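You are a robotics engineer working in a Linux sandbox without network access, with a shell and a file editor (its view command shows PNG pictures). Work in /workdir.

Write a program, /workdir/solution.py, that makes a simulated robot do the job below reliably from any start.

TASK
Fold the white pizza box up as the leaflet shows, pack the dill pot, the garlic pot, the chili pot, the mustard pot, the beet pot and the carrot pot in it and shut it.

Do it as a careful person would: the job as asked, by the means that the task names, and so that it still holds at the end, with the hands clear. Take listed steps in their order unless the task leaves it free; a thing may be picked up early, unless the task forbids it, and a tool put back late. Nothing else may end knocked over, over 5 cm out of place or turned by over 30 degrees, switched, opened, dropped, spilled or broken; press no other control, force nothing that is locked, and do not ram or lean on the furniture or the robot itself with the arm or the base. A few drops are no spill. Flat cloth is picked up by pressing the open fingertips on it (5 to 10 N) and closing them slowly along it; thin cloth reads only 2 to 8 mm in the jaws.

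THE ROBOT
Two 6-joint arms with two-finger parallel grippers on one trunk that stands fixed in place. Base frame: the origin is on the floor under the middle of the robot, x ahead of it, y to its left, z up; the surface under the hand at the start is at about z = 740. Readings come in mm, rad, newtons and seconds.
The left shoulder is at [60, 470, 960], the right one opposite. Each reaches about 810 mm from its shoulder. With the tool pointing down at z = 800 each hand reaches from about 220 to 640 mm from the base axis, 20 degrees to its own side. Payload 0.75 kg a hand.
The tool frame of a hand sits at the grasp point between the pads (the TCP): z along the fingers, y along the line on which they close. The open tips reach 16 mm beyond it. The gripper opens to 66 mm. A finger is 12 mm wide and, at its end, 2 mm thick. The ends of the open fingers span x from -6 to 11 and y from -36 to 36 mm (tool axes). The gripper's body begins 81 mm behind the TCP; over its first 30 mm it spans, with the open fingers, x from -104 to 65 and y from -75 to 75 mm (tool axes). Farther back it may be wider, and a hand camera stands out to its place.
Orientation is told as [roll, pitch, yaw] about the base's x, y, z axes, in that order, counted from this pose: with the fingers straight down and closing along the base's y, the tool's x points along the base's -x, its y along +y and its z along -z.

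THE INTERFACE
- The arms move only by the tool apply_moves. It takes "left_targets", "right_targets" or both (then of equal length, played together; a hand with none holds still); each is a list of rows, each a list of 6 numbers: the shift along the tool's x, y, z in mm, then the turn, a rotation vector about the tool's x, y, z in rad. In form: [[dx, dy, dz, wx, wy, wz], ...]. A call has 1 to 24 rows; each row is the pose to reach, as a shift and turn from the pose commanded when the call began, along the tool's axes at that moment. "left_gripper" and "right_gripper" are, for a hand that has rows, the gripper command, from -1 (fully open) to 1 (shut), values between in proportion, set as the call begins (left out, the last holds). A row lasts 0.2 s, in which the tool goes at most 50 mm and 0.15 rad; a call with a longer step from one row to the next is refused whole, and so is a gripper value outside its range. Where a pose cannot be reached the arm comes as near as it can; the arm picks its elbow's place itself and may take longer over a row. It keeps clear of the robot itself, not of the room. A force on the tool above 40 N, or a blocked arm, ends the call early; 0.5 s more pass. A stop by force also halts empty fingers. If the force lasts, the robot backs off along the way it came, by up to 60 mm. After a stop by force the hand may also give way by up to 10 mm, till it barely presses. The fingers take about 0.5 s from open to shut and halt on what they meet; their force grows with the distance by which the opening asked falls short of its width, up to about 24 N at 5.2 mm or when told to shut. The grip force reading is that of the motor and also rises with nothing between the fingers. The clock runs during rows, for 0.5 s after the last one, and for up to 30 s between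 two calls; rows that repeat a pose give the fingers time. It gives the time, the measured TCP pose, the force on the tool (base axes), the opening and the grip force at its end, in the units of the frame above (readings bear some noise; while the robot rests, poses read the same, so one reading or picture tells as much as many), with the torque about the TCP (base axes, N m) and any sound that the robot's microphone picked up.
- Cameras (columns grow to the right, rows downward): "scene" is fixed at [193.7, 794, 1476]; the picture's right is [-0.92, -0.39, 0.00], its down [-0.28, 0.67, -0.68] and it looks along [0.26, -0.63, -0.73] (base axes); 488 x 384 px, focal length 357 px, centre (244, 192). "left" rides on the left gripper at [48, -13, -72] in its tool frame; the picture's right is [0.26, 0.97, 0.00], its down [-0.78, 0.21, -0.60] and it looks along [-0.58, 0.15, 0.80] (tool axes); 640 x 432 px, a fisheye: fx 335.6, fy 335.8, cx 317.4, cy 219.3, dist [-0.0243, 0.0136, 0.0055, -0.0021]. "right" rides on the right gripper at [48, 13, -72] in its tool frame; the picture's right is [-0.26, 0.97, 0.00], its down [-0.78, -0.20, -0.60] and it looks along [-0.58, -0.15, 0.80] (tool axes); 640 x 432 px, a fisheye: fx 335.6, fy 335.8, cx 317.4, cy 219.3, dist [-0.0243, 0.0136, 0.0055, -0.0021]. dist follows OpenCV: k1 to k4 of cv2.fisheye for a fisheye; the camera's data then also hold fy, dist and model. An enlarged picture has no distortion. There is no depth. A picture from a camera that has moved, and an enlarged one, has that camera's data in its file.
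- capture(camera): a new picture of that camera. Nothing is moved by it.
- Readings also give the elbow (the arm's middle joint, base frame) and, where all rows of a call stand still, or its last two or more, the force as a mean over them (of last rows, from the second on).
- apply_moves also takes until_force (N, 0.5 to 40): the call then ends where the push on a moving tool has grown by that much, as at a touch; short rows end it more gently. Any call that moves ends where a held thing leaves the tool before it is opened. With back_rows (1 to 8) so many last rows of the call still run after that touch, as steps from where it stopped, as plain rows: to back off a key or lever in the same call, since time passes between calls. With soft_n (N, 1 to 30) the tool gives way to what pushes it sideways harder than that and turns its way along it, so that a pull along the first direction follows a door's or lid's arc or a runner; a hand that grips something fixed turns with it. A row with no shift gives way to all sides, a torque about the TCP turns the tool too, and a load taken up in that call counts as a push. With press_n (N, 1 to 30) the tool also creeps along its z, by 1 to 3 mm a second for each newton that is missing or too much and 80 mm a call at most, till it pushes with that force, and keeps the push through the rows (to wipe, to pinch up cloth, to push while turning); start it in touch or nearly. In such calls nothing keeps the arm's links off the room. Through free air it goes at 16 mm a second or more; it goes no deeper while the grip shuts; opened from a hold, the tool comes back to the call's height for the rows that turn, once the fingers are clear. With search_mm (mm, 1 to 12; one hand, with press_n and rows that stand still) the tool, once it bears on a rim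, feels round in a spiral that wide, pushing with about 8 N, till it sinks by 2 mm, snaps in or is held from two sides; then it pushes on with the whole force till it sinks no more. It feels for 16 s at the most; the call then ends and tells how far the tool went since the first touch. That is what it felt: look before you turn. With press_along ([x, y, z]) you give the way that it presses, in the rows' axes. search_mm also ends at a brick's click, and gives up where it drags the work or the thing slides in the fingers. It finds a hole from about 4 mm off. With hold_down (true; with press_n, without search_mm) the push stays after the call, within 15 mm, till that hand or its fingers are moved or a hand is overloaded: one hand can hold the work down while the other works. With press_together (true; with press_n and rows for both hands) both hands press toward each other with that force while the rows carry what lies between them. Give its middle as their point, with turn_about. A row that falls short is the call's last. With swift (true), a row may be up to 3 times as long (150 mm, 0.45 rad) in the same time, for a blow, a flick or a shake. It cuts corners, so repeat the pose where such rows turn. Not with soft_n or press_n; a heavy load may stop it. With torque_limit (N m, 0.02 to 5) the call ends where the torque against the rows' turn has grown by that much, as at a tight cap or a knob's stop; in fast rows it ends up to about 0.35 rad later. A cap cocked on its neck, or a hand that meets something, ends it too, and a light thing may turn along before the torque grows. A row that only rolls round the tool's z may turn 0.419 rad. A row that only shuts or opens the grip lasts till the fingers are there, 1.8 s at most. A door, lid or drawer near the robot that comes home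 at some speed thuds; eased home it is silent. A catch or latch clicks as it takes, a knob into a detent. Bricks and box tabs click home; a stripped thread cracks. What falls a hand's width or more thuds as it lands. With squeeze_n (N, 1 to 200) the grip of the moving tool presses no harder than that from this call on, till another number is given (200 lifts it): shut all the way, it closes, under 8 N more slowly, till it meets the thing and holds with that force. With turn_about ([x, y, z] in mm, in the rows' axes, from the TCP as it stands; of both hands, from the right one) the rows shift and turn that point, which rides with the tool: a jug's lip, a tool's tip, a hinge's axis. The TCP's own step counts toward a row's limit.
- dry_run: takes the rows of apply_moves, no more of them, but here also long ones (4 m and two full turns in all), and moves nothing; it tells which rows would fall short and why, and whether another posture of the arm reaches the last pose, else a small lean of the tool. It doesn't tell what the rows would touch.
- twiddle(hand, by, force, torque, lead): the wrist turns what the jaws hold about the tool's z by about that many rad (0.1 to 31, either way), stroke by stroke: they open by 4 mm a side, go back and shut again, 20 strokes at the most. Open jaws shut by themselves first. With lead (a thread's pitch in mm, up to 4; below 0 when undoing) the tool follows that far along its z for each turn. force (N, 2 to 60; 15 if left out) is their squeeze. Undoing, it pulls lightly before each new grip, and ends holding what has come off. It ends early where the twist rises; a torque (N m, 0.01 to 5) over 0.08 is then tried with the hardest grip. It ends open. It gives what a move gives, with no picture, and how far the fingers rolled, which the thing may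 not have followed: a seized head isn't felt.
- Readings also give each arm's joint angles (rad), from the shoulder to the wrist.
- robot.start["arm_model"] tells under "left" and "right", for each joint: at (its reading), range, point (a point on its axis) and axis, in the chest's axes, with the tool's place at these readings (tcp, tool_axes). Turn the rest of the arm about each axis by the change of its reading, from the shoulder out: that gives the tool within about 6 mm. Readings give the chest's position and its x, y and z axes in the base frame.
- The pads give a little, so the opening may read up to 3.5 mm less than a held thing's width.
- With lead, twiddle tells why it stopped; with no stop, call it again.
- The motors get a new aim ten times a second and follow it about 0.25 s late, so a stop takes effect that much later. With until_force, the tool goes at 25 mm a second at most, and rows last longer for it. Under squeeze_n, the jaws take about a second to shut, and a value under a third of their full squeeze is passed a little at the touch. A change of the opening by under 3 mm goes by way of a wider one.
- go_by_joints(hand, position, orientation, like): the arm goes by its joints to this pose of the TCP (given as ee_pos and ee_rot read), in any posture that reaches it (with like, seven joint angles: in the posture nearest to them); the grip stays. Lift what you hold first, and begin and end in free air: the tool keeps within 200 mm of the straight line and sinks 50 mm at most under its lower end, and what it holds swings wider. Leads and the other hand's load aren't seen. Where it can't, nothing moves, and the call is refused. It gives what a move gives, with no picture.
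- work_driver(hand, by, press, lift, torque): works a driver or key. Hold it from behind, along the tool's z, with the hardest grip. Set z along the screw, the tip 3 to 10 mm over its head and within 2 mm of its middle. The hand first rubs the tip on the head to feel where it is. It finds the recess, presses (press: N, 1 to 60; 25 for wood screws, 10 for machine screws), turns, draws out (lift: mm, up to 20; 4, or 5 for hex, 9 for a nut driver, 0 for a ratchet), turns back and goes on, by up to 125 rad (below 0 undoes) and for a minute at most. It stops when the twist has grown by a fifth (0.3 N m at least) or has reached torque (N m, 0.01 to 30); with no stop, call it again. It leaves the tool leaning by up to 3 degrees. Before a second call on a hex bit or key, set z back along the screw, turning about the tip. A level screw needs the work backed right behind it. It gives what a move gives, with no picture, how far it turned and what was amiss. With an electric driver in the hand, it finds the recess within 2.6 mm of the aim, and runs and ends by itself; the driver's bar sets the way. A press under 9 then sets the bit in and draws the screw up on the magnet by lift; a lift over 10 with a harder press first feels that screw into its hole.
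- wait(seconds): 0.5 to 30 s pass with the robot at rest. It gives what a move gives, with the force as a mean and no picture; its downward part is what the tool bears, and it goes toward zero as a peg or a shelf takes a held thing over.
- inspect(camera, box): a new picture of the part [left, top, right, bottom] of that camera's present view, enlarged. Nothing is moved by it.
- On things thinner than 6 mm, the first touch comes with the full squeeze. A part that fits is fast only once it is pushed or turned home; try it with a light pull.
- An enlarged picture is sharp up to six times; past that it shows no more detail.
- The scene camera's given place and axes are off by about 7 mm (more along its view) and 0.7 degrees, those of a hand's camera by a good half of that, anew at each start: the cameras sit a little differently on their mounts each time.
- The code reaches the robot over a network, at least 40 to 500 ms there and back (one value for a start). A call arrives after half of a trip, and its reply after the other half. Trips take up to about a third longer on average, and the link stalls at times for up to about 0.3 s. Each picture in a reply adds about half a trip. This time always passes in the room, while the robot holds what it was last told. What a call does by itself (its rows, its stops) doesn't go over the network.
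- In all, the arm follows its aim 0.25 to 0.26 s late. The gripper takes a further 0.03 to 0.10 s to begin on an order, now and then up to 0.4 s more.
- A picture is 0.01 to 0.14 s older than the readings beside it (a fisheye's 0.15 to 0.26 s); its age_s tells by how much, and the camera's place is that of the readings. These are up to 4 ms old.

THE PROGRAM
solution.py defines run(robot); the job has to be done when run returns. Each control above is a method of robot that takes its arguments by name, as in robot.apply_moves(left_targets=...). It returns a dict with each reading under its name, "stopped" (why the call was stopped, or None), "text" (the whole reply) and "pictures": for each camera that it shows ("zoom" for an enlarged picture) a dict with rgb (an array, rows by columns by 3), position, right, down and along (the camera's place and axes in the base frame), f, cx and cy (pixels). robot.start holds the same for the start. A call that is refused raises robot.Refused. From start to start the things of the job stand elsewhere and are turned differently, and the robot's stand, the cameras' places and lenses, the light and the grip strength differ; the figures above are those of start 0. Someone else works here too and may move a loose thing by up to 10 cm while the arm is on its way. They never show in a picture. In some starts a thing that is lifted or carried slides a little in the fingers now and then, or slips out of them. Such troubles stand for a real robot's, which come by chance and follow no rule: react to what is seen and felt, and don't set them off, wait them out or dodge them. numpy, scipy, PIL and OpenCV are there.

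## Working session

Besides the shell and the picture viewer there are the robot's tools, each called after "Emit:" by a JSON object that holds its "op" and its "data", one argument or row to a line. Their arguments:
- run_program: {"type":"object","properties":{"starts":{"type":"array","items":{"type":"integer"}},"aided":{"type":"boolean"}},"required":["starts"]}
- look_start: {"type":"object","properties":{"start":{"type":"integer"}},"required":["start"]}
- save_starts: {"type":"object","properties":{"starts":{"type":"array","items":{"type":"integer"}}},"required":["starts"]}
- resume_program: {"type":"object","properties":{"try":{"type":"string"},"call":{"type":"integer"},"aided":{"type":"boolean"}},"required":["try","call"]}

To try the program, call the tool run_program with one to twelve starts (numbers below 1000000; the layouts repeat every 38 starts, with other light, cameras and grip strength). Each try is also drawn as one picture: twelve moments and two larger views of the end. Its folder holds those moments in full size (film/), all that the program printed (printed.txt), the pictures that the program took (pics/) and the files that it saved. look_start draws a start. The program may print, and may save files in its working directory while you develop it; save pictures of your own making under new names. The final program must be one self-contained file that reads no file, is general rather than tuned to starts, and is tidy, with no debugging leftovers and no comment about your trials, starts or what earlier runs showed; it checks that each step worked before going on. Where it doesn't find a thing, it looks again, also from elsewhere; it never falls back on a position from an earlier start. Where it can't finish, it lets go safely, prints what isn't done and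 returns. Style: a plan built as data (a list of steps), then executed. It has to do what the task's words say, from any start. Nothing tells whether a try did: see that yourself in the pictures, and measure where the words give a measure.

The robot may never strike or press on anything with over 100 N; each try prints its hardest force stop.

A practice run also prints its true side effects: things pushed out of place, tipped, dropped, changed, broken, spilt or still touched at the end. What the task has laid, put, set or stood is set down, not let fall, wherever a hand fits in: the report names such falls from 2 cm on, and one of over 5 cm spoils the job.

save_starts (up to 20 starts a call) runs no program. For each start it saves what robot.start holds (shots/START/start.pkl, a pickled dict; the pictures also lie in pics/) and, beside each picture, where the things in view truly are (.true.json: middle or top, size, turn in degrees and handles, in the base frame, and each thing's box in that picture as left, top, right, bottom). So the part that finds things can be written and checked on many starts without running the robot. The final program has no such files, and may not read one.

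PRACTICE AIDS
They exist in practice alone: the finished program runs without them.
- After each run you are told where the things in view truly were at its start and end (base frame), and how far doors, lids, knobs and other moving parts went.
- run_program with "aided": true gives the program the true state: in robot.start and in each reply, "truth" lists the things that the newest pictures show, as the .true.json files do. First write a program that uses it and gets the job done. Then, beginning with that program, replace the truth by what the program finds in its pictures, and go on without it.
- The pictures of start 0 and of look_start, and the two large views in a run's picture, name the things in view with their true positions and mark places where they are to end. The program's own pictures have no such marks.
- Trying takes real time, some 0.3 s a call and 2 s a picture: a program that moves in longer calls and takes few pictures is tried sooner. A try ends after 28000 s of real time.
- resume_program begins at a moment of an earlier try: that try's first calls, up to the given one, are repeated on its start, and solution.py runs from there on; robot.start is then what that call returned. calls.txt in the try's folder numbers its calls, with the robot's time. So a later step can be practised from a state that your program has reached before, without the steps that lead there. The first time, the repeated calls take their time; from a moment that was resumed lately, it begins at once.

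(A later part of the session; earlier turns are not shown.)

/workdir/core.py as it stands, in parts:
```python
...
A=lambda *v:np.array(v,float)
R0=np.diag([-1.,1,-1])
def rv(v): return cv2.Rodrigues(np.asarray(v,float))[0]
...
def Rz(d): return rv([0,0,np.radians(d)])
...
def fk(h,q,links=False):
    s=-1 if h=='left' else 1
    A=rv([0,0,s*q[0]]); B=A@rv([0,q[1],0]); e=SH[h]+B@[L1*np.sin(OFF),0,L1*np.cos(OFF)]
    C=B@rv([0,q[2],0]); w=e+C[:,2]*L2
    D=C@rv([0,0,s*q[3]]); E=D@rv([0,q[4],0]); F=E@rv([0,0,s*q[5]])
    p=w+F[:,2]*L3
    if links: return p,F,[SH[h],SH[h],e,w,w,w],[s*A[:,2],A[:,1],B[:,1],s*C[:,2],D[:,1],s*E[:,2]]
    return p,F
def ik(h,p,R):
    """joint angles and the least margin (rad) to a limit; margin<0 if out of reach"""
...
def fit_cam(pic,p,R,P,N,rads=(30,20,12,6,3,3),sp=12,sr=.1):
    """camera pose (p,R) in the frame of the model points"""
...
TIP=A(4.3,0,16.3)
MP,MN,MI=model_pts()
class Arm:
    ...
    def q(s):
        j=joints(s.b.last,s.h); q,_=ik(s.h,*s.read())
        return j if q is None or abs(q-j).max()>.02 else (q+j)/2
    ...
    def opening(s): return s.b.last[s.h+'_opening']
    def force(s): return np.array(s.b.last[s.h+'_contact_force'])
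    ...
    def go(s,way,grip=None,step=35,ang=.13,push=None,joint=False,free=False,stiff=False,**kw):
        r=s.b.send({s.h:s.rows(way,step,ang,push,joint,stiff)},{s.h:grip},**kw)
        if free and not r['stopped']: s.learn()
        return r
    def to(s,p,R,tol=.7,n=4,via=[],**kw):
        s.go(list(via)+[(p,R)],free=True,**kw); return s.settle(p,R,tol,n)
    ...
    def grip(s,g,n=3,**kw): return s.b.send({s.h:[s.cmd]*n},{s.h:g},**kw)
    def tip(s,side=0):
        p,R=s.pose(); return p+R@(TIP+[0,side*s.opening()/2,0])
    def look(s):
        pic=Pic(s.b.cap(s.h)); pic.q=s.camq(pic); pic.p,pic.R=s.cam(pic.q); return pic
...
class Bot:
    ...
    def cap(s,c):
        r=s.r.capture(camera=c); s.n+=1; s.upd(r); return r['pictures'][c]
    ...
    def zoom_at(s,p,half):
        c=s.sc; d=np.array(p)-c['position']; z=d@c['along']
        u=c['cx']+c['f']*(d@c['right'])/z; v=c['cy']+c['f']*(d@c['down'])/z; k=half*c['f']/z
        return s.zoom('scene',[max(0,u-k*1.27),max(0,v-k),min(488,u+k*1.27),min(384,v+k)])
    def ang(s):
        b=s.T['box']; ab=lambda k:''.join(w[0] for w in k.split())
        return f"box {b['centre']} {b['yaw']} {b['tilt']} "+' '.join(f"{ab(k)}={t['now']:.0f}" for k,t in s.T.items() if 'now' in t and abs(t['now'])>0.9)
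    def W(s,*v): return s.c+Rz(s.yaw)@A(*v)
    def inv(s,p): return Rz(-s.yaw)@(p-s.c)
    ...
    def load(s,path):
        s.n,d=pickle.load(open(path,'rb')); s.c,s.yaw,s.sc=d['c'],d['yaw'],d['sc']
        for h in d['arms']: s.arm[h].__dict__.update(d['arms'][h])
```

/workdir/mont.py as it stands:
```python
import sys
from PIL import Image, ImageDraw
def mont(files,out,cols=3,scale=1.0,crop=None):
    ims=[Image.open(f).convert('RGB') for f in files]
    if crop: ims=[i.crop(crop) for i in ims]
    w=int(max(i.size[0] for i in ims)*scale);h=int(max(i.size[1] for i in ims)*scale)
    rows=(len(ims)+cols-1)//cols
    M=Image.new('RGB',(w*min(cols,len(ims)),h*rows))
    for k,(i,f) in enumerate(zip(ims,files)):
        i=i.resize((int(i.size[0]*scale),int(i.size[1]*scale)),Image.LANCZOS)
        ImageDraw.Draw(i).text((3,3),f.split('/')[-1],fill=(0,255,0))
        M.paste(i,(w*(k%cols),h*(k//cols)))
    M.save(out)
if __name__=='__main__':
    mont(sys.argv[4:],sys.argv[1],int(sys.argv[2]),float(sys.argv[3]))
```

```bash
cd /workdir; cat rect.py; python mont.py v/a.png 3 0.8 runs/014_start15/pics/009_left.png runs/014_start15/pics/012_left.png runs/014_start15/pics/016_left.png runs/014_start15/pics/021_left.png runs/014_start15/pics/025_left.png runs/014_start15/pics/047_left.png
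```

```text
import json,cv2,numpy as np
from lib0 import *
def load(f):
    c={k:(np.array(v) if isinstance(v,list) else v) for k,v in json.load(open(f+'.json')).items()}
    c['rgb']=cv2.imread(f+'.png')[:,:,::-1].copy(); return c
def proj(c,P):
    d=np.asarray(P,float)-c['position']; x,y,z=d@c['right'],d@c['down'],d@c['along']
    if c.get('model')=='fisheye':
        r=np.hypot(x,y)+1e-9; t=np.arctan2(r,z); k=c['dist']; t2=t*t
        td=t*(1+t2*(k[0]+t2*(k[1]+t2*(k[2]+t2*k[3]))))
        return np.stack([c['cx']+c['f']*td*x/r,c['cy']+c['fy']*td*y/r],-1)
    return np.stack([c['cx']+c['f']*x/z,c['cy']+c.get('fy',c['f'])*y/z],-1)
def rect(c,o,yaw,z=743,X=(-160,160),Y=(-210,380),s=2):
    xs=np.arange(X[0],X[1],1/s); ys=np.arange(Y[0],Y[1],1/s)
    gy,gx=np.meshgrid(ys,xs)
    P=np.stack([gx,gy,0*gx],-1)@Rz(yaw).T+[o[0],o[1],z]
    uv=proj(c,P).astype('f4')-.5
    return cv2.remap(c['rgb'],uv[...,0],uv[...,1],cv2.INTER_CUBIC)
if __name__=='__main__':
    a=rect(load('runs/003_start3/pics/006_zoom'),(389,238),-17,s=3)
    for v in range(-200,381,20):
        cv2.line(a,((v+210)*3,0),((v+210)*3,8),(0,255,0)); cv2.putText(a,str(v),((v+210)*3-12,20),0,.4,(0,255,0))
    for v in range(-140,160,20):
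        cv2.line(a,(0,(v+160)*3),(8,(v+160)*3),(0,255,0)); cv2.putText(a,str(v),(10,(v+160)*3+4),0,.4,(0,255,0))
    cv2.imwrite('v/a.png',a[:,:,::-1])
```

View /workdir/v/a.png

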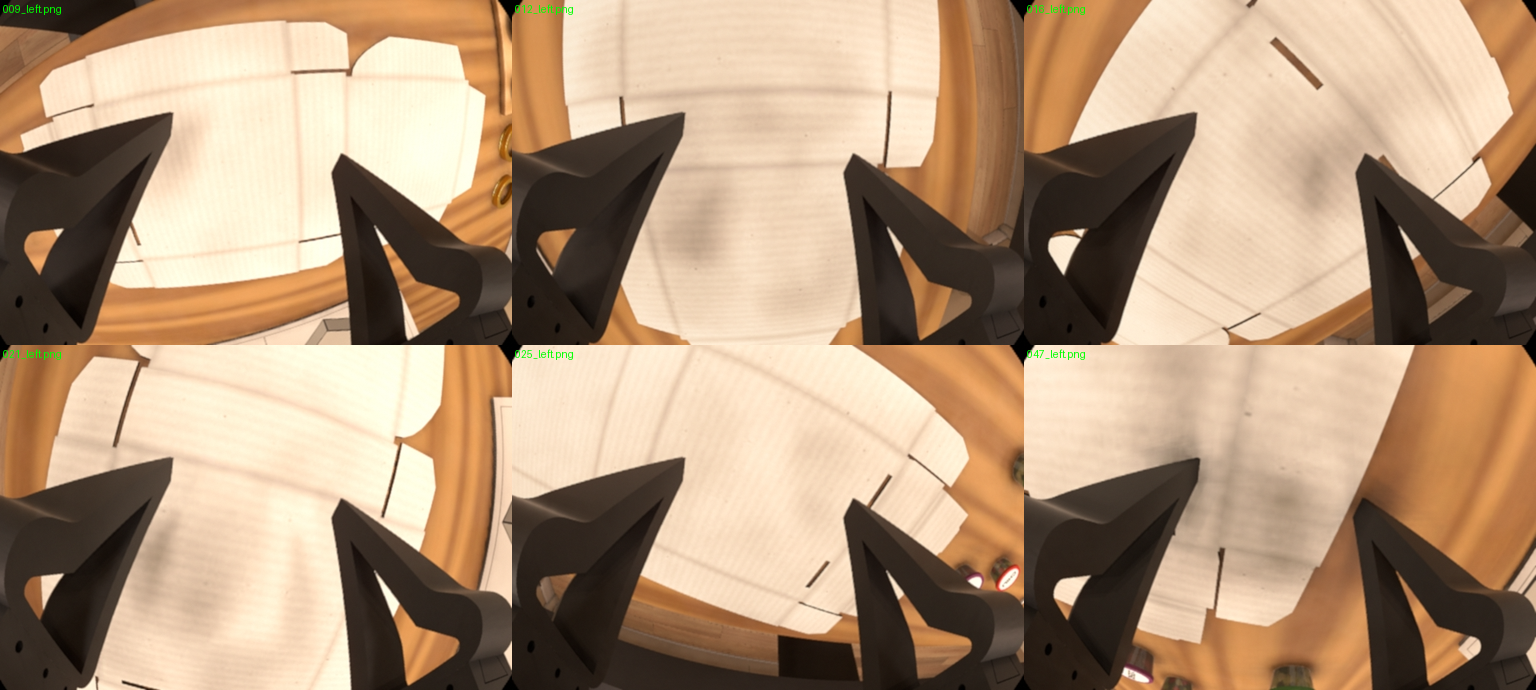

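```bash
cd /workdir; cat > solution.py <<'EOF'
import sys; sys.path.insert(0,'/workdir')
from core import *
Z=A(0,0,1)
def run(robot):
    B=Bot(robot); B.load('/workdir/runs/014_start15/cal.pkl'); a=B.L
    L=47.9; s=1
    def pose(pa,za,phi,w):
        H=B.W(86.5,Y,0); u=Rz(B.yaw)@A(1,0,0)
        f=np.radians(phi); e=u*np.cos(f)+Z*np.sin(f); z=u*np.sin(f)-Z*np.cos(f); R=np.c_[np.cross(s*e,z),s*e,z]
        return H+u*pa+Z*(za+2*max(0,np.sin(f)))+e*w/2-R@TIP,R
    def upd():
        pic=a.look(); Q=Rz(B.yaw); p,R,i=fit_cam(pic,Q.T@(pic.p-B.c),Q.T@pic.R,MP,MN,rads=(40,25,12,6,3,3))
        M=pic.R@R.T; B.yaw=np.degrees(np.arctan2(M[1,0],M[0,0])); c=pic.p-Rz(B.yaw)@p; B.c[:2]=c[:2]
    def say(t):
        o=[B.inv(a.tip(k))[[0,2]]-[86.5,0] for k in(-s,s)]
        print(t,'A',o[0],'B',o[1],'w',a.opening(),B.last['left_gripper_force'],'Fz',a.force()[2],B.T['right side']['now'],B.T['box']['centre'][0])
    Y=-30
    for sq,d,drag in ((3,8,6),(5,10,6),(8,10,6),(2,12,10)):
        print('--',sq,d,drag)
        a.to(*pose(-16,30,-3,66),grip=-1,joint=True,squeeze_n=200); upd(); a.to(*pose(-14,8,-3,66),step=10)
        a.go([pose(-14,3,-3,66)],step=2)
        a.go([pose(-14,3,-3,66)],push=-3*Z,stiff=True)
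        a.go([pose(-18,3,-3,66)]*3,push=-3*Z,stiff=True,grip=1-2*58/66); say('close')
        a.go([pose(-18,3,-2,66)],push=-d*Z,stiff=True)
        a.grip(1,4,squeeze_n=sq); say('squeeze')
        w=a.opening(); aa=w-L; pa=-18+(66-w)/2
        for phi in (2,7):
            pa-=drag
            a.go([pose(pa,3,phi,w)],push=-d*Z,ang=.1,stiff=True)
            say(phi); B.cap('left'); print('    then',B.T['right side']['now'])
            if a.opening()<45: break
        a.grip(-1,4)
        p,R=a.pose(); a.go([(p+Z*40,R)]); b=B.T['box']; B.c[:2]=A(*b['centre'][:2])+[-1,3]
EOF
```

```text
(no output)
```

Emit:
{"op": "resume_program", "data": {
  "try": "014_start15",
  "call": 24,
  "aided": true
}}

```text
start 15: the program ran to its end; ended at 143 s after 75 calls; force stops 0; side effects: none; picture: runs/016_start15/film.png
truly, at the start (base frame, mm): white pizza box middle [395.0, 236.0, 741.0], turned -11.0 degrees; dill pot middle [514.0, -20.0, 752.0], turned -24.0 degrees; white pizza box inside top [396.0, 237.0, 743.0], turned -11.0 degrees; garlic pot middle [583.0, -192.0, 752.0], turned -119.0 degrees; chili pot middle [393.0, -92.0, 752.0], turned 168.0 degrees; mustard pot middle [468.0, -202.0, 752.0], turned -83.0 degrees; beet pot middle [368.0, -21.0, 752.0], turned 66.0 degrees; carrot pot middle [496.0, -120.0, 752.0], turned 120.0 degrees; white pizza box front wall middle [374.0, 122.0, 741.0], turned to -0.0 degrees (shut 90.0, open 0.0); white pizza box wall top middle [369.0, 95.0, 741.0], turned to -0.0 degrees (shut 90.0, open 0.0); white pizza box left side middle [286.0, 256.0, 741.0], turned to 0.0 degrees (shut 90.0, open 0.0); white pizza box left front ear middle [265.0, 140.0, 741.0], turned to -0.0 degrees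 (shut 90.0, open 0.0); white pizza box inner wall middle [364.0, 68.0, 741.0], turned to 0.0 degrees (shut 90.0, open 0.0); white pizza box right side middle [504.0, 215.0, 741.0], turned to 0.0 degrees (shut 90.0, open 0.0); white pizza box right front ear middle [482.0, 100.0, 741.0], turned to -0.0 degrees (shut 90.0, open 0.0); white pizza box back wall middle [416.0, 349.0, 741.0], turned to -0.0 degrees (shut 90.0, open 0.0)
truly, at the end (base frame, mm): white pizza box middle [360.0, 249.0, 741.0], turned -14.0 degrees; dill pot middle [514.0, -20.0, 752.0], turned -24.0 degrees; white pizza box inside top [361.0, 250.0, 743.0], turned -14.0 degrees; garlic pot middle [583.0, -192.0, 752.0], turned -119.0 degrees; chili pot middle [393.0, -92.0, 752.0], turned 168.0 degrees; mustard pot middle [468.0, -202.0, 752.0], turned -83.0 degrees; beet pot middle [368.0, -21.0, 752.0], turned 66.0 degrees; carrot pot middle [496.0, -120.0, 752.0], turned 120.0 degrees; white pizza box right side middle [467.0, 221.0, 742.0], turned to 1.3 degrees (shut 90.0, open 0.0); white pizza box right front ear middle [438.0, 107.0, 742.0], turned to 0.0 degrees (shut 90.0, open 0.0); white pizza box front wall middle [331.0, 136.0, 742.0], turned to 0.0 degrees (shut 90.0, open 0.0); white pizza box wall top middle [325.0, 110.0, 742.0], turned to -0.0 degrees (shut 90.0, open 0.0); white pizza box inner wall middle [318.0, 84.0, 742.0], turned to -0.0 degrees (shut 90.0, open 0.0); white pizza box back wall middle [389.0, 361.0, 741.0], turned to -0.0 degrees (shut 90.0, open 0.0); white pizza box left side middle [253.0, 276.0, 742.0], turned to 0.1 degrees (shut 90.0, open 0.0); white pizza box left front ear middle [224.0, 162.0, 742.0], turned to 0.2 degrees (shut 90.0,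 open 0.0)
truly, parts that move: white pizza box front wall turns from 90 (shut) to 0 (open) degrees: -0 at the start, -0 to 0.1 on the way, 0 at the end; white pizza box wall top turns from 90 (shut) to 0 (open) degrees: -0 at the start, -0 to -0 on the way, -0 at the end; white pizza box left side turns from 90 (shut) to 0 (open) degrees: 0 at the start, 0 to 0.1 on the way, 0.1 at the end; white pizza box left front ear turns from 90 (shut) to 0 (open) degrees: -0 at the start, -0 to 0.2 on the way, 0.2 at the end; white pizza box inner wall turns from 90 (shut) to 0 (open) degrees: 0 at the start, 0 to 0 on the way, -0 at the end; white pizza box right side turns from 90 (shut) to 0 (open) degrees: 0 at the start, 0 to 7.3 on the way, 1.3 at the end; white pizza box right front ear turns from 90 (shut) to 0 (open) degrees: -0 at the start, -0 to -0 on the way, 0 at the end; white pizza box back wall turns from 90 (shut) to 0 (open) degrees: -0 at the start, -0 to 0.1 on the way, -0 at the end
-- 3 8 6
close A [-9.8  2.7] B [49.3  0.1] w 59.2 2.3 Fz 11.2 0.4 397.0
squeeze A [-9.5  2.6] B [49.5  1.2] w 59.0 1.9 Fz 16.0 1.0 397.0
2 A [-8.9  2.7] B [37.7  5.1] w 46.6 1.8 Fz 17.5 1.0 397.0
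    then 1.0
7 A [-8.5  2.6] B [26.5  7.3] w 35.3 0.0 Fz 14.8 1.0 398.0
    then 1.0
-- 5 10 6
close A [-8.8  2.6] B [48.6  0.2] w 57.5 0.3 Fz 11.3 1.0 389.0
squeeze A [-8.4  2.5] B [49.1  1.2] w 57.5 4.4 Fz 18.5 1.3 389.0
2 A [-8.5  2.8] B [48.4  6.4] w 57.0 4.4 Fz 15.1 7.2 389.0
    then 7.3
7 A [-10.3   3. ] B [30.5  8.9] w 41.3 0.0 Fz 15.8 0.1 387.0
    then 0.1
-- 8 10 6
close A [-9.2  3. ] B [49.3  0.6] w 58.6 0.0 Fz 10.1 0.2 382.0
squeeze A [-8.6  2.5] B [48.7  1.1] w 57.4 8.4 Fz 17.5 0.2 382.0
2 A [-7.9  2.8] B [37.5  5.1] w 45.5 1.6 Fz 20.3 0.7 383.0
    then 0.7
7 A [-6.5  3.1] B [26.4  7.5] w 33.2 0.1 Fz 16.4 0.7 384.0
    then 0.7
-- 2 12 10
close A [-9.1  2.6] B [50.   0.3] w 59.1 2.1 Fz 10.6 1.1 375.0
squeeze A [-8.8  2.5] B [50.4  1.2] w 59.2 2.5 Fz 21.1 1.3 375.0
2 A [-8.6  2.8] B [37.   5.6] w 45.7 0.8 Fz 19.3 1.3 375.0
    then 1.3
7 A [-8.3  3.1] B [17.1  7. ] w 25.7 0.1 Fz 15.3 1.3 376.0
    then 1.3
```

```bash
cd /workdir; cat > solution.py <<'EOF'
import sys; sys.path.insert(0,'/workdir')
from core import *
Z=A(0,0,1)
def run(robot):
    B=Bot(robot); B.load('/workdir/runs/014_start15/cal.pkl'); a=B.L
    L=47.9; s=1
    def pose(pa,za,phi,w):
        H=B.W(86.5,Y,0); u=Rz(B.yaw)@A(1,0,0)
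        f=np.radians(phi); e=u*np.cos(f)+Z*np.sin(f); z=u*np.sin(f)-Z*np.cos(f); R=np.c_[np.cross(s*e,z),s*e,z]
        return H+u*pa+Z*(za+2*max(0,np.sin(f)))+e*w/2-R@TIP,R
    def upd():
        pic=a.look(); Q=Rz(B.yaw); p,R,i=fit_cam(pic,Q.T@(pic.p-B.c),Q.T@pic.R,MP,MN,rads=(40,25,12,6,3,3))
        M=pic.R@R.T; B.yaw=np.degrees(np.arctan2(M[1,0],M[0,0])); c=pic.p-Rz(B.yaw)@p; B.c[:2]=c[:2]
    def say(t):
        o=[B.inv(a.tip(k))[[0,2]]-[86.5,0] for k in(-s,s)]; th=B.T['right side']['now']
        print(t,'A',o[0],'B',o[1],'w',a.opening(),B.last['left_gripper_force'],'Fz',a.force()[2],th,'ov %.1f'%(3+L*np.sin(np.radians(th))-o[1][1]))
    Y=-30
    for sq,d in ((6,8),(12,12),(18,16)):
        print('--',sq,d)
        a.to(*pose(-16,30,-1.3,66),grip=-1,joint=True,squeeze_n=200); upd(); a.to(*pose(-15,8,-1.3,66),step=10)
        a.go([pose(-15,3,-1.3,66)],step=2)
        a.go([pose(-15,3,-1.3,66)],push=-3*Z,stiff=True)
        a.go([pose(-18,3,-1.3,66)]*3,push=-3*Z,stiff=True,grip=1-2*57/66); say('close')
        w=a.opening(); pa=B.inv(a.tip(-s))[0]-86.5
        a.go([pose(pa,3,-4,w)],push=-d*Z,stiff=True)
        a.grip(1,4,squeeze_n=sq); say('squeeze')
        w=a.opening(); aa=w-L
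        for phi in (-2,0,2,4,6,9,12,16,20,25,30):
            th=np.radians(phi)+np.arcsin(aa*np.sin(np.radians(phi))/L); w=np.sqrt(L*L+aa*aa+2*aa*L*np.cos(th))
            a.go([pose(pa,3,phi,w)],push=-d*Z,ang=.1,stiff=True)
            say(phi)
            if a.opening()<w-5: break
        a.grip(-1,4)
        p,R=a.pose(); a.go([(p+Z*40,R)]); b=B.T['box']; B.c[:2]=A(*b['centre'][:2])+[-1,3]; print(B.ang())
EOF
```

```text
(no output)
```

Emit:
{"op": "resume_program", "data": {
  "try": "014_start15",
  "call": 24,
  "aided": true
}}

```text
start 15: the program ran to its end; ended at 126 s after 65 calls; force stops 1, the hardest at 40 N; side effects: none; picture: runs/017_start15/film.png
truly, at the start (base frame, mm): white pizza box middle [395.0, 236.0, 741.0], turned -11.0 degrees; dill pot middle [514.0, -20.0, 752.0], turned -24.0 degrees; white pizza box inside top [396.0, 237.0, 743.0], turned -11.0 degrees; garlic pot middle [583.0, -192.0, 752.0], turned -119.0 degrees; chili pot middle [393.0, -92.0, 752.0], turned 168.0 degrees; mustard pot middle [468.0, -202.0, 752.0], turned -83.0 degrees; beet pot middle [368.0, -21.0, 752.0], turned 66.0 degrees; carrot pot middle [496.0, -120.0, 752.0], turned 120.0 degrees; white pizza box front wall middle [374.0, 122.0, 741.0], turned to -0.0 degrees (shut 90.0, open 0.0); white pizza box wall top middle [369.0, 95.0, 741.0], turned to -0.0 degrees (shut 90.0, open 0.0); white pizza box left side middle [286.0, 256.0, 741.0], turned to 0.0 degrees (shut 90.0, open 0.0); white pizza box left front ear middle [265.0, 140.0, 741.0], turned to -0.0 degrees (shut 90.0, open 0.0); white pizza box inner wall middle [364.0, 68.0, 741.0], turned to 0.0 degrees (shut 90.0, open 0.0); white pizza box right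 side middle [504.0, 215.0, 741.0], turned to 0.0 degrees (shut 90.0, open 0.0); white pizza box right front ear middle [482.0, 100.0, 741.0], turned to -0.0 degrees (shut 90.0, open 0.0); white pizza box back wall middle [416.0, 349.0, 741.0], turned to -0.0 degrees (shut 90.0, open 0.0)
truly, at the end (base frame, mm): white pizza box middle [378.0, 243.0, 741.0], turned -14.0 degrees; dill pot middle [514.0, -20.0, 752.0], turned -24.0 degrees; white pizza box inside top [378.0, 244.0, 743.0], turned -14.0 degrees; garlic pot middle [583.0, -192.0, 752.0], turned -119.0 degrees; chili pot middle [393.0, -92.0, 752.0], turned 168.0 degrees; mustard pot middle [468.0, -202.0, 752.0], turned -83.0 degrees; beet pot middle [368.0, -21.0, 752.0], turned 66.0 degrees; carrot pot middle [496.0, -120.0, 752.0], turned 120.0 degrees; white pizza box right side middle [485.0, 217.0, 745.0], turned to 7.2 degrees (shut 90.0, open 0.0); white pizza box right front ear middle [457.0, 103.0, 745.0], turned to 0.2 degrees (shut 90.0, open 0.0); white pizza box front wall middle [351.0, 130.0, 742.0], turned to 0.2 degrees (shut 90.0, open 0.0); white pizza box wall top middle [344.0, 104.0, 742.0], turned to -0.0 degrees (shut 90.0, open 0.0); white pizza box right back ear middle [512.0, 329.0, 745.0], turned to 0.3 degrees (shut 90.0, open 0.0); white pizza box inner wall middle [338.0, 77.0, 742.0], turned to -0.0 degrees (shut 90.0, open 0.0); white pizza box back wall middle [405.0, 355.0, 742.0], turned to 0.0 degrees (shut 90.0, open 0.0); white pizza box left side middle [270.0, 269.0, 742.0], turned to 0.1 degrees (shut 90.0, open 0.0)
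truly, parts that move: white pizza box front wall turns from 90 (shut) to 0 (open) degrees: -0 at the start, -0 to 0.3 on the way, 0.2 at the end; white pizza box wall top turns from 90 (shut) to 0 (open) degrees: -0 at the start, -0 to -0 on the way, -0 at the end; white pizza box left side turns from 90 (shut) to 0 (open) degrees: 0 at the start, 0 to 0.1 on the way, 0.1 at the end; white pizza box left front ear turns from 90 (shut) to 0 (open) degrees: -0 at the start, -0 to -0 on the way, -0 at the end; white pizza box inner wall turns from 90 (shut) to 0 (open) degrees: 0 at the start, 0 to 0 on the way, -0 at the end; white pizza box right side turns from 90 (shut) to 0 (open) degrees: 0 at the start, 0 to 25.3 on the way, 7.2 at the end; white pizza box right front ear turns from 90 (shut) to 0 (open) degrees: -0 at the start, -0 to 0.2 on the way, 0.2 at the end; white pizza box back wall turns from 90 (shut) to 0 (open) degrees: -0 at the start, -0 to 0.2 on the way, 0 at the end
-- 6 8
close A [-11.3   2.6] B [48.1  1.8] w 59.4 6.8 Fz 10.0 0.1 ov 1.3
squeeze A [-4.3  2.6] B [48.5 -0.1] w 52.9 6.0 Fz 13.6 0.3 ov 3.4
-2 A [-4.4  2.2] B [48.4  1. ] w 52.9 5.5 Fz 14.3 2.3 ov 3.9
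0 A [-4.4  2.7] B [48.5  3.3] w 52.9 5.7 Fz 14.5 4.3 ov 3.3
2 A [-4.2  2.7] B [48.4  5.4] w 52.7 5.8 Fz 15.4 6.8 ov 3.3
4 A [-4.1  2.8] B [48.4  7.3] w 52.7 4.9 Fz 16.4 8.7 ov 2.9
6 A [-2.8  3.1] B [40.7  8.3] w 43.8 1.7 Fz 16.2 0.1 ov -5.2
box [392.0, 236.0, 741.0] -11.0 0 
-- 12 12
close A [-12.2   2.6] B [47.6  1.5] w 59.8 8.6 Fz 13.8 1.6 ov 2.9
squeeze A [-2.   2.6] B [48.2  0. ] w 50.3 11.5 Fz 20.7 0.5 ov 3.4
-2 A [-2.3  2.6] B [47.9  2. ] w 50.2 10.8 Fz 17.6 3.1 ov 3.6
0 A [-2.2  2.6] B [47.9  3.9] w 50.1 10.6 Fz 18.5 5.2 ov 3.5
2 A [-2.  3.] B [48.   5.8] w 50.1 10.8 Fz 17.8 7.2 ov 3.2
4 A [-2.  3.] B [48.2  7.6] w 50.4 10.0 Fz 17.5 9.4 ov 3.2
6 A [-2.3  2.9] B [47.2  9.4] w 49.9 9.9 Fz 18.7 11.8 ov 3.4
9 A [-2.2  3. ] B [47.1 12. ] w 50.1 9.5 Fz 18.5 15.0 ov 3.4
12 A [-2.2  3.1] B [46.1 14.8] w 49.7 11.5 Fz 17.5 18.3 ov 3.2
16 A [-1.9  3.7] B [45.2 18.5] w 49.4 10.3 Fz 16.5 22.3 ov 2.7
20 A [1.8 3.7] B [43.7 20.5] w 45.1 11.3 Fz 12.8 25.3 ov 3.0
box [384.0, 240.0, 741.0] -12.0 0 rs=7
-- 18 16
close A [-12.1   2.7] B [46.8  1.5] w 58.9 5.8 Fz 14.0 7.1 ov 7.4
   TXT 76 stopped in row 1 (left hand): the force on the tool passed its limit at 40 N (the readings are from after the stop); the commanded pose is now the measured one
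squeeze A [-2.5  2.8] B [47.2  0.3] w 49.7 2.6 Fz 3.6 6.9 ov 8.5
-2 A [-2.5  2.8] B [49.1  2.4] w 51.6 0.5 Fz 17.6 7.2 ov 6.6
0 A [-2.5  2.7] B [49.1  4. ] w 51.6 0.5 Fz 17.8 7.2 ov 5.0
2 A [-2.8  2.6] B [48.7  5.6] w 51.6 0.0 Fz 17.1 7.2 ov 3.4
4 A [-2.7  2.9] B [48.7  7.6] w 51.6 0.1 Fz 18.1 7.2 ov 1.4
6 A [-2.5  2.8] B [48.7  9.4] w 51.6 0.1 Fz 18.3 7.2 ov -0.4
9 A [-2.6  2.8] B [48.1 12.2] w 51.6 0.3 Fz 19.3 7.2 ov -3.2
12 A [-2.7  2.9] B [47.3 15. ] w 51.5 0.0 Fz 19.3 7.2 ov -6.0
16 A [-2.7  3.1] B [46.5 18.4] w 51.5 0.0 Fz 19.3 7.2 ov -9.4
20 A [-2.2  3.4] B [45.3 22.2] w 51.1 0.0 Fz 19.0 7.2 ov -13.2
25 A [-2.6  3.6] B [42.8 26.4] w 50.8 0.1 Fz 19.8 7.2 ov -17.4
30 A [-2.5  3.8] B [40.8 30.6] w 50.9 0.0 Fz 17.4 7.2 ov -21.6
box [378.0, 243.0, 741.0] -14.0 0 rs=7
```

```bash
cd /workdir; cat > solution.py <<'EOF'
import sys; sys.path.insert(0,'/workdir')
from core import *
Z=A(0,0,1)
def run(robot):
    B=Bot(robot); B.load('/workdir/runs/014_start15/cal.pkl'); a=B.L
    L=47.9; s=1
    def pose(pa,za,phi,w):
        H=B.W(86.5,Y,0); u=Rz(B.yaw)@A(1,0,0)
        f=np.radians(phi); e=u*np.cos(f)+Z*np.sin(f); z=u*np.sin(f)-Z*np.cos(f); R=np.c_[np.cross(s*e,z),s*e,z]
        return H+u*pa+Z*(za+2*max(0,np.sin(f)))+e*w/2-R@TIP,R
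    def upd():
        pic=a.look(); Q=Rz(B.yaw); p,R,i=fit_cam(pic,Q.T@(pic.p-B.c),Q.T@pic.R,MP,MN,rads=(40,25,12,6,3,3))
        M=pic.R@R.T; B.yaw=np.degrees(np.arctan2(M[1,0],M[0,0])); c=pic.p-Rz(B.yaw)@p; B.c[:2]=c[:2]
    def say(t):
        o=[B.inv(a.tip(k))[[0,2]]-[86.5,0] for k in(-s,s)]; th=B.T['right side']['now']; b=B.T['box']
        print(t,'A',o[0],'B',o[1],'w',a.opening(),B.last['left_gripper_force'],'F',Rz(-B.yaw)@a.force(),'T %.2f'%(Rz(-B.yaw)@B.last['left_wrist_torque'])[1],th,b['centre'][0],b['tilt'])
    Y=0; d=14; sq=12
    a.to(*pose(-16,30,-1.3,66),grip=-1,joint=True,squeeze_n=200); upd(); a.to(*pose(-15,8,-1.3,66),step=10)
    a.go([pose(-15,3,-1.3,66)],step=2)
    a.go([pose(-15,3,-1.3,66)],push=-3*Z,stiff=True)
    a.go([pose(-18,3,-1.3,66)]*3,push=-3*Z,stiff=True,grip=1-2*57/66); say('close')
    w=a.opening(); pa=B.inv(a.tip(-s))[0]-86.5
    a.go([pose(pa,3,-4,w)],push=-d*Z,stiff=True)
    a.grip(1,4,squeeze_n=sq); say('squeeze')
    w=a.opening(); pa=L-w
    for phi in (5,15,25,35,45):
        a.go([pose(pa,3,phi,w)],push=-d*Z,ang=.1,stiff=True); say(phi)
    B.zoom_at(B.W(86,0,30),120)
    for k in range(2):
        w=a.opening()
        a.go([pose(pa,3,45,w+6)]*2,push=-d*Z,grip=1-2*(w+6)/66,stiff=True); say('open')
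        a.go([pose(pa,3,0,w+6)],push=-d*Z,ang=.13,stiff=True); say('back')
        th=np.radians(B.T['right side']['now']); w=-pa+L*np.cos(th)+1.5*np.sin(th)
        if k: break
        a.go([pose(pa,3,0,w)]*4,push=-d*Z,grip=1,stiff=True); say('sq')
        for phi in (15,30,45):
            a.go([pose(pa,3,phi,a.opening())],push=-d*Z,ang=.1,stiff=True); say(phi)
    for w in (20,10,3):
        a.go([pose(-2,3,0,w)]*3,push=-d*Z,grip=1-2*(w-5)/66 if w>5 else 1,stiff=True,squeeze_n=200); say(w)
    B.zoom_at(B.W(86,0,30),120)
    for phi in (10,20,25):
        a.go([pose(-2,3,phi,3)],push=-d*Z,ang=.1,stiff=True); say(phi)
    B.zoom_at(B.W(86,0,30),120)
    a.go([pose(-2,3,2,3)],push=-d*Z,ang=.1,stiff=True); say('ret')
    p,R=a.pose(); a.go([(p+Z*3,R)]); a.grip(0,3)
    p,R=a.pose(); a.go([(p+Z*70,R)]); say('end'); a.look(); a.grip(0,20); say('later')
EOF
```

```text
(no output)
```

Emit:
{"op": "resume_program", "data": {
  "try": "014_start15",
  "call": 24,
  "aided": true
}}

```text
start 15: the program ran to its end; ended at 105 s after 44 calls; force stops 0; side effects: none; picture: runs/018_start15/film.png
truly, at the start (base frame, mm): white pizza box middle [395.0, 236.0, 741.0], turned -11.0 degrees; dill pot middle [514.0, -20.0, 752.0], turned -24.0 degrees; white pizza box inside top [396.0, 237.0, 743.0], turned -11.0 degrees; garlic pot middle [583.0, -192.0, 752.0], turned -119.0 degrees; chili pot middle [393.0, -92.0, 752.0], turned 168.0 degrees; mustard pot middle [468.0, -202.0, 752.0], turned -83.0 degrees; beet pot middle [368.0, -21.0, 752.0], turned 66.0 degrees; carrot pot middle [496.0, -120.0, 752.0], turned 120.0 degrees; white pizza box front wall middle [374.0, 122.0, 741.0], turned to -0.0 degrees (shut 90.0, open 0.0);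 white pizza box wall top middle [369.0, 95.0, 741.0], turned to -0.0 degrees (shut 90.0, open 0.0); white pizza box left side middle [286.0, 256.0, 741.0], turned to 0.0 degrees (shut 90.0, open 0.0); white pizza box left front ear middle [265.0, 140.0, 741.0], turned to -0.0 degrees (shut 90.0, open 0.0); white pizza box inner wall middle [364.0, 68.0, 741.0], turned to 0.0 degrees (shut 90.0, open 0.0); white pizza box right side middle [504.0, 215.0, 741.0], turned to 0.0 degrees (shut 90.0, open 0.0); white pizza box right front ear middle [482.0, 100.0, 741.0], turned to -0.0 degrees (shut 90.0, open 0.0); white pizza box back wall middle [416.0, 349.0, 741.0], turned to -0.0 degrees (shut 90.0, open 0.0)
truly, at the end (base frame, mm): white pizza box middle [423.0, 225.0, 741.0], turned -9.0 degrees; dill pot middle [514.0, -20.0, 752.0], turned -24.0 degrees; white pizza box inside top [423.0, 227.0, 743.0], turned -9.0 degrees; garlic pot middle [583.0, -192.0, 752.0], turned -119.0 degrees; chili pot middle [393.0, -92.0, 752.0], turned 168.0 degrees; mustard pot middle [468.0, -202.0, 752.0], turned -83.0 degrees; beet pot middle [368.0, -21.0, 752.0], turned 66.0 degrees; carrot pot middle [496.0, -120.0, 752.0], turned 120.0 degrees; white pizza box right side middle [532.0, 208.0, 742.0], turned to 0.4 degrees (shut 90.0, open 0.0); white pizza box right front ear middle [513.0, 92.0, 742.0], turned to 0.3 degrees (shut 90.0, open 0.0); white pizza box right back ear middle [550.0, 321.0, 742.0], turned to 0.3 degrees (shut 90.0, open 0.0); white pizza box front wall middle [405.0, 111.0, 742.0], turned to 0.3 degrees (shut 90.0, open 0.0); white pizza box back wall middle [441.0, 339.0, 742.0], turned to 0.2 degrees (shut 90.0, open 0.0); white pizza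 box wall top middle [400.0, 84.0, 742.0], turned to 0.0 degrees (shut 90.0, open 0.0); white pizza box inner wall middle [396.0, 57.0, 742.0], turned to 0.0 degrees (shut 90.0, open 0.0); white pizza box left side middle [314.0, 243.0, 742.0], turned to 0.2 degrees (shut 90.0, open 0.0)
truly, parts that move: white pizza box front wall turns from 90 (shut) to 0 (open) degrees: -0 at the start, -0 to 0.3 on the way, 0.3 at the end; white pizza box wall top turns from 90 (shut) to 0 (open) degrees: -0 at the start, -0 to -0 on the way, 0 at the end; white pizza box left side turns from 90 (shut) to 0 (open) degrees: 0 at the start, 0 to 0.2 on the way, 0.2 at the end; white pizza box left front ear turns from 90 (shut) to 0 (open) degrees: -0 at the start, -0 to -0 on the way, -0 at the end; white pizza box inner wall turns from 90 (shut) to 0 (open) degrees: 0 at the start, 0 to 0 on the way, 0 at the end; white pizza box right side turns from 90 (shut) to 0 (open) degrees: 0 at the start, 0 to 10 on the way, 0.4 at the end; white pizza box right front ear turns from 90 (shut) to 0 (open) degrees: -0 at the start, -0 to 0.3 on the way, 0.3 at the end; white pizza box back wall turns from 90 (shut) to 0 (open) degrees: -0 at the start, -0 to 0.2 on the way, 0.2 at the end
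close A [-9.2  2.5] B [48.8  1.3] w 58.0 2.9 F [ 1.4  0.9 10.3] T 0.43 0.1 397.0 0
squeeze A [-0.3  1.8] B [53.1 -0.9] w 53.5 10.7 F [-6.6  2.8 19.9] T 0.52 0.3 401.0 0
5 A [1.3 2.2] B [54.7  7.5] w 53.6 10.4 F [-6.5  2.  21.9] T 0.99 10.0 402.0 0
15 A [12.9  3.2] B [44.8 12.5] w 33.2 0.3 F [-4.   0.5 12.1] T 0.33 0.2 414.0 0
25 A [24.8  5.5] B [24.8  5.5] w 0.0 0.0 F [-0.3 -0.1 -0.1] T -0.06 0.2 421.0 0
35 A [22.3  3.6] B [22.3  3.6] w 0.0 17.6 F [ 3.8 -2.2  1.4] T -0.04 0.2 420.0 0
45 A [18.3  9.3] B [18.3  9.3] w 0.0 17.7 F [ 1.2 -0.4  0.2] T 0.02 0.2 418.0 0
open A [9.4 3.8] B [12.6  7.3] w 4.8 0.2 F [0.8 0.  8.7] T 0.03 0.2 418.0 0
back A [9.7 2.6] B [15.1  2.9] w 5.4 0.1 F [ 1.4  1.1 14.9] T -0.00 0.2 418.0 0
sq A [26.6  2.5] B [26.6  2.5] w 0.0 9.2 F [-9.1  3.4 19. ] T 0.06 0.3 433.0 0
15 A [13.7  3.1] B [13.7  3.1] w 0.0 9.1 F [ 7.3 -1.3 10.2] T -0.01 0.3 423.0 0
30 A [10.9  3.4] B [10.9  3.4] w 0.0 8.5 F [ 6.3 -2.7  9.1] T -0.15 0.3 421.0 0
45 A [7.6 3.1] B [7.6 3.1] w 0.0 8.6 F [3.1 0.  8.4] T -0.07 0.3 420.0 0
open A [7.6 4. ] B [10.4  7. ] w 4.2 0.2 F [ 2.4 -0.4 10.4] T -0.18 0.3 420.0 0
back A [8.9 2.6] B [14.1  2.8] w 5.2 0.0 F [ 0.2  0.7 14.8] T -0.07 0.3 419.0 0
20 A [6.3 2.4] B [23.   2.7] w 16.7 3.9 F [-11.3   4.1  22. ] T 0.25 0.3 417.0 0
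10 A [10.8  2.3] B [16.9  2.5] w 6.1 2.6 F [-3.2  0.4 20.4] T 0.29 0.3 421.0 0
3 A [13.2  2.4] B [13.2  2.4] w 0.0 21.5 F [ 2.  -0.4 15.6] T 0.11 0.4 423.0 0
10 A [13.4  2.9] B [13.4  2.9] w 0.0 21.6 F [-0.1 -0.5 16.6] T 0.08 0.4 423.0 0
20 A [13.2  3. ] B [13.2  3. ] w 0.0 21.5 F [-1.8  1.1 15.9] T 0.03 0.4 423.0 0
25 A [13.3  3. ] B [13.3  3. ] w 0.0 21.2 F [-0.7 -0.6 15.1] T -0.02 0.4 423.0 0
ret A [13.1  2.7] B [13.1  2.7] w 0.0 21.1 F [-0.9 -0.2 13.7] T -0.10 0.4 423.0 0
end A [-2.6 73.6] B [30.5 76. ] w 33.2 0.1 F [ 0.1 -0.1 -2.1] T -0.08 0.4 423.0 0
later A [-1.8 75.7] B [31.3 78.2] w 33.2 0.0 F [ 1.9 -1.2 -2.3] T -0.05 0.4 423.0 0
```

```bash
cd /workdir; cat > solution.py <<'EOF'
import sys; sys.path.insert(0,'/workdir')
from core import *
Z=A(0,0,1)
def run(robot):
    B=Bot(robot); B.load('/workdir/runs/014_start15/cal.pkl'); a=B.L; log=[]
    snd=B.send
    def send(*k,**kw):
        r=snd(*k,**kw); log.append((ik('left',*a.cmd)[0],a.q(),a.force(),np.array(r['left_wrist_torque']))); return r
    B.send=send
    R=Rz(B.yaw-90)@R0; p=B.W(0,0,3)-R@TIP
    a.to(p+Z*5,R,grip=-1); a.go([(p,R)],step=2)
    for d in (3,8,14):
        a.go([(p,R)],push=-d*Z,stiff=True); print('d',d,a.force(),a.tip(-1)[2]-B.c[2],a.tip(1)[2]-B.c[2])
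        for w in (56,46,36,46,56,66):
            a.grip(1-2*w/66,3); print('   ',w,a.opening(),B.last['left_gripper_force'],a.force()[2],end=';')
        print()
    rng=np.random.default_rng(0)
    for k in range(30):
        R2=rv(rng.normal(0,.03,3))@R
        a.go([(p,R2)],push=-10*Z+rng.normal(0,3,3),stiff=True)
    a.go([(p,R)],push=-10*Z,stiff=True)
    for x in (4,8,12,16,24,32,16,0,-16,-24):
        a.go([(p,R)],push=-10*Z+A(0,x,0),stiff=True); print('drag',x,a.pose()[0]-p,a.force(),B.T['box']['centre'])
    a.go([(p+Z*60,R)])
    for k in range(25):
        a.go([(p+Z*90+rng.normal(0,20,3),rv(rng.normal(0,.2,3))@R)])
    pickle.dump(log,open('log.pkl','wb'))
EOF
```

```text
(no output)
```

Emit:
{"op": "resume_program", "data": {
  "try": "014_start15",
  "call": 24,
  "aided": true
}}

```text
start 15: the program ran to its end; ended at 152 s after 92 calls; force stops 2, the hardest at 40 N; side effects: none; picture: runs/019_start15/film.png
truly, at the start (base frame, mm): white pizza box middle [395.0, 236.0, 741.0], turned -11.0 degrees; dill pot middle [514.0, -20.0, 752.0], turned -24.0 degrees; white pizza box inside top [396.0, 237.0, 743.0], turned -11.0 degrees; garlic pot middle [583.0, -192.0, 752.0], turned -119.0 degrees; chili pot middle [393.0, -92.0, 752.0], turned 168.0 degrees; mustard pot middle [468.0, -202.0, 752.0], turned -83.0 degrees; beet pot middle [368.0, -21.0, 752.0], turned 66.0 degrees; carrot pot middle [496.0, -120.0, 752.0], turned 120.0 degrees; white pizza box front wall middle [374.0, 122.0, 741.0], turned to -0.0 degrees (shut 90.0, open 0.0); white pizza box wall top middle [369.0, 95.0, 741.0], turned to -0.0 degrees (shut 90.0, open 0.0); white pizza box left side middle [286.0, 256.0, 741.0], turned to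 0.0 degrees (shut 90.0, open 0.0); white pizza box left front ear middle [265.0, 140.0, 741.0], turned to -0.0 degrees (shut 90.0, open 0.0); white pizza box inner wall middle [364.0, 68.0, 741.0], turned to 0.0 degrees (shut 90.0, open 0.0); white pizza box right side middle [504.0, 215.0, 741.0], turned to 0.0 degrees (shut 90.0, open 0.0); white pizza box right front ear middle [482.0, 100.0, 741.0], turned to -0.0 degrees (shut 90.0, open 0.0); white pizza box back wall middle [416.0, 349.0, 741.0], turned to -0.0 degrees (shut 90.0, open 0.0)
truly, at the end (base frame, mm): white pizza box middle [412.0, 221.0, 742.0], turned -11.0 degrees; dill pot middle [514.0, -20.0, 752.0], turned -24.0 degrees; white pizza box inside top [412.0, 222.0, 743.0], turned -11.0 degrees; garlic pot middle [583.0, -192.0, 752.0], turned -119.0 degrees; chili pot middle [393.0, -92.0, 752.0], turned 168.0 degrees; mustard pot middle [468.0, -202.0, 752.0], turned -83.0 degrees; beet pot middle [368.0, -21.0, 752.0], turned 66.0 degrees; carrot pot middle [496.0, -120.0, 752.0], turned 120.0 degrees; white pizza box back wall middle [435.0, 334.0, 742.0], turned to -0.0 degrees (shut 90.0, open 0.0); white pizza box left side middle [303.0, 243.0, 742.0], turned to 0.4 degrees (shut 90.0, open 0.0); white pizza box right side middle [520.0, 199.0, 742.0], turned to 0.3 degrees (shut 90.0, open 0.0); white pizza box front wall middle [389.0, 107.0, 742.0], turned to 0.0 degrees (shut 90.0, open 0.0); white pizza box wall top middle [383.0, 80.0, 742.0], turned to 0.0 degrees (shut 90.0, open 0.0); white pizza box left back ear middle [326.0, 355.0, 742.0], turned to 0.3 degrees (shut 90.0, open 0.0); white pizza box right back ear middle [543.0, 312.0, 742.0], turned to 0.2 degrees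 (shut 90.0, open 0.0); white pizza box left front ear middle [280.0, 127.0, 742.0], turned to 0.2 degrees (shut 90.0, open 0.0)
truly, parts that move: white pizza box front wall turns from 90 (shut) to 0 (open) degrees: -0 at the start, -0 to 0.1 on the way, 0 at the end; white pizza box wall top turns from 90 (shut) to 0 (open) degrees: -0 at the start, -0 to -0 on the way, 0 at the end; white pizza box left side turns from 90 (shut) to 0 (open) degrees: 0 at the start, 0 to 0.4 on the way, 0.4 at the end; white pizza box left front ear turns from 90 (shut) to 0 (open) degrees: -0 at the start, -0 to 0.2 on the way, 0.2 at the end; white pizza box inner wall turns from 90 (shut) to 0 (open) degrees: 0 at the start, 0 to 0 on the way, 0 at the end; white pizza box right side turns from 90 (shut) to 0 (open) degrees: 0 at the start, 0 to 0.3 on the way, 0.3 at the end; white pizza box right front ear turns from 90 (shut) to 0 (open) degrees: -0 at the start, -0 to 0.1 on the way, 0.1 at the end; white pizza box back wall turns from 90 (shut) to 0 (open) degrees: -0 at the start, -0 to 0.1 on the way, -0 at the end
d 3 [-3.1  1.9 13.3] 3.020030945299254 3.050373801308524
    56 56.9 3.1 17.8;   TXT 31 stopped in row 1 (left hand): the force on the tool passed its limit at 40 N (the readings are from after the stop); the commanded pose is now the measured one
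    46 49.0 1.2 -0.5;    36 35.8 0.0 1.1;    46 45.5 0.1 0.7;    56 55.7 0.0 -0.3;    66 65.5 0.0 0.1;
d 8 [-6.2  4.2 18.4] 2.9038451644262295 2.8657713093680286
    56 57.4 4.5 18.5;    46 48.3 4.4 18.0;    36 37.5 4.0 18.2;    46 46.9 1.8 15.5;    56 56.1 0.3 13.5;    66 65.7 0.1 12.5;
d 14 [-3.2  4.2 23.5] 2.9269353019864184 4.490265242300211
    56 57.5 4.1 30.9;   TXT 45 stopped in row 1 (left hand): the force on the tool passed its limit at 40 N (the readings are from after the stop); the commanded pose is now the measured one
    46 50.2 0.9 4.5;    36 36.0 0.1 -0.4;    46 45.7 0.0 0.5;    56 55.8 0.1 0.7;    66 65.4 0.0 0.6;
drag 4 [ 7.2 -3.4  1.1] [ 1.3 -1.2 17.3] [407.0, 228.0, 741.0]
drag 8 [ 7.4 -3.2  1.3] [ 3.4 -3.4 15.2] [407.0, 228.0, 741.0]
drag 12 [ 6.9 -3.1  1.6] [ 4.6 -6.7 14.5] [407.0, 228.0, 741.0]
drag 16 [ 5.5 -0.2  1. ] [ 3.7 -6.7 13.1] [405.0, 231.0, 741.0]
drag 24 [3.5 5.8 1.2] [ 1.8 -7.2 14.1] [403.0, 236.0, 741.0]
drag 32 [ 2.8 11.8  1.1] [ 1.  -8.2 16.1] [402.0, 242.0, 741.0]
drag 16 [ 3.  12.8  0.5] [-5.1  2.2 20.3] [402.0, 243.0, 741.0]
drag 0 [6.  8.5 0.3] [-8.   9.2 23.9] [405.0, 240.0, 741.0]
drag -16 [11.5 -3.8  0.4] [-4.  10.  23.2] [410.0, 227.0, 741.0]
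drag -24 [ 13.4 -10.    0.6] [-3.7 10.4 22. ] [412.0, 221.0, 741.0]
```

```bash
cd /workdir; cat > t.py <<'EOF'
from core import *
np.set_printoptions(precision=2)
log=pickle.load(open('runs/019_start15/log.pkl','rb'))
E=[];T=[]
for qc,q,F,M in log:
    p,R,P,Ax=fk('left',q,True)
    tau=np.array([ax@(np.cross((p-pp)/1000,F)+M) for pp,ax in zip(P,Ax)])
    E.append(qc-q);T.append(tau)
E=np.array(E);T=np.array(T)
for j in range(6):
    for name,sl in (('contact',slice(25,66)),('free',slice(-25,None))):
        X=np.c_[E[sl,j],np.ones(len(E[sl]))]; c=np.linalg.lstsq(X,T[sl,j],rcond=None)[0]
        print(j,name,c,'res',np.std(T[sl,j]-X@c).round(3),'std',np.std(T[sl,j]).round(3),end=' | ')
    print()
print(np.degrees(E[-25:])); print(T[-25:])
EOF
python t.py
```

```text
0 contact [-58.31   0.04] res 0.317 std 0.869 | 0 free [-29.3    0.07] res 0.247 std 0.265 | 
1 contact [-144.78   -3.05] res 1.533 std 1.771 | 1 free [-10.1    0.08] res 0.25 std 0.284 | 
2 contact [-154.77   -0.92] res 0.731 std 1.64 | 2 free [-70.11  -0.16] res 0.392 std 0.756 | 
3 contact [-29.71   0.03] res 0.29 std 0.367 | 3 free [-0.54  0.01] res 0.116 std 0.116 | 
4 contact [-68.92   0.52] res 0.851 std 1.108 | 4 free [42.29 -0.14] res 0.33 std 0.475 | 
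5 contact [-6.46 -0.  ] res 0.06 std 0.114 | 5 free [-1.51  0.01] res 0.024 std 0.025 | 
[[ 0.36 -0.88 -0.65 -0.44  0.52  0.72]
 [ 0.19 -0.79  0.29 -0.78 -0.17  0.43]
 [ 0.36  0.71 -0.8  -0.07  0.71  0.04]
 [-0.08 -0.91  0.45  0.42 -0.42 -0.02]
 [-0.02  0.64 -0.79  0.41  0.51 -0.03]
 [ 0.34  0.48 -0.33 -0.44  0.32  0.2 ]
 [ 0.24  0.49 -0.57 -0.13  0.59 -0.4 ]
 [ 0.15 -1.2   0.36  0.3   0.12  0.09]
 [ 0.05 -0.95  0.33  0.62 -0.25  0.05]
 [ 0.59  0.57  0.4  -0.49  0.51  0.26]
 [ 0.09  0.61 -0.8   0.27  0.81  0.53]
 [ 0.16 -0.85  0.34 -0.21 -0.5   0.4 ]
 [ 0.23  0.63 -0.83 -0.53  0.83  0.39]
 [ 0.1  -0.9   0.55  0.13 -0.37  0.13]
 [ 0.41  0.54 -0.64 -0.25  0.52  0.34]
 [ 0.29  0.51 -0.7  -0.53  0.53  1.13]
 [ 0.28  0.73 -0.88 -0.13  0.82  0.14]
 [-0.06 -1.02  0.43  0.31 -0.55 -0.22]
 [ 0.09 -0.8  -0.39 -0.21  0.52  0.69]
 [ 0.22 -0.81  0.1   0.04  0.53 -0.22]
 [-0.07  0.51 -0.55  0.12  0.27  0.43]
 [ 0.29  0.61 -0.61 -0.53  0.59  0.48]
 [-0.15 -1.08 -0.32 -0.16 -0.42  0.02]
 [-0.09 -0.95  0.61  0.33 -0.4  -0.1 ]
 [-0.08  0.67 -0.74  0.03  0.5   0.09]]
[[-0.19  0.59  0.54 -0.09  0.05 -0.02]
 [ 0.09  0.14 -0.74  0.03 -0.39  0.03]
 [-0.35 -0.42  0.33 -0.06  0.45  0.  ]
 [-0.06  0.19 -0.65 -0.09 -0.32 -0.03]
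 [ 0.08 -0.14  0.74 -0.05  0.43 -0.  ]
 [-0.13  0.29  1.02  0.03  0.46  0.01]
 [ 0.03  0.32  1.1   0.36  0.58  0.03]
 [-0.06  0.34 -0.7  -0.07 -0.63 -0.02]
 [-0.16  0.03 -0.95  0.15 -0.57  0.01]
 [-0.37 -0.23 -0.08  0.04  0.13  0.04]
 [ 0.48 -0.13  0.64  0.07  0.52  0.03]
 [-0.36  0.23 -0.74 -0.05 -0.52 -0.  ]
 [-0.45  0.28  1.19 -0.01  0.66  0.03]
 [ 0.17  0.22 -0.61  0.06 -0.4   0.  ]
 [-0.03 -0.27  0.75  0.07  0.42  0.03]
 [ 0.33  0.4   1.22 -0.08  0.57 -0.03]
 [ 0.19 -0.28  0.67  0.17  0.57  0.  ]
 [ 0.33  0.04 -0.85  0.07 -0.51  0.03]
 [-0.45  0.53 -0.25 -0.2  -0.49 -0.04]
 [-0.09  0.04 -1.11 -0.05 -0.73  0.04]
 [ 0.53 -0.35  0.57 -0.14  0.49 -0.03]
 [ 0.23 -0.21  0.66  0.13  0.48  0.01]
 [ 0.1   0.35 -0.23  0.07 -0.25  0.04]
 [-0.    0.2  -0.42 -0.02 -0.27 -0.02]
 [-0.06  0.47  0.91 -0.13  0.38 -0.03]]
```

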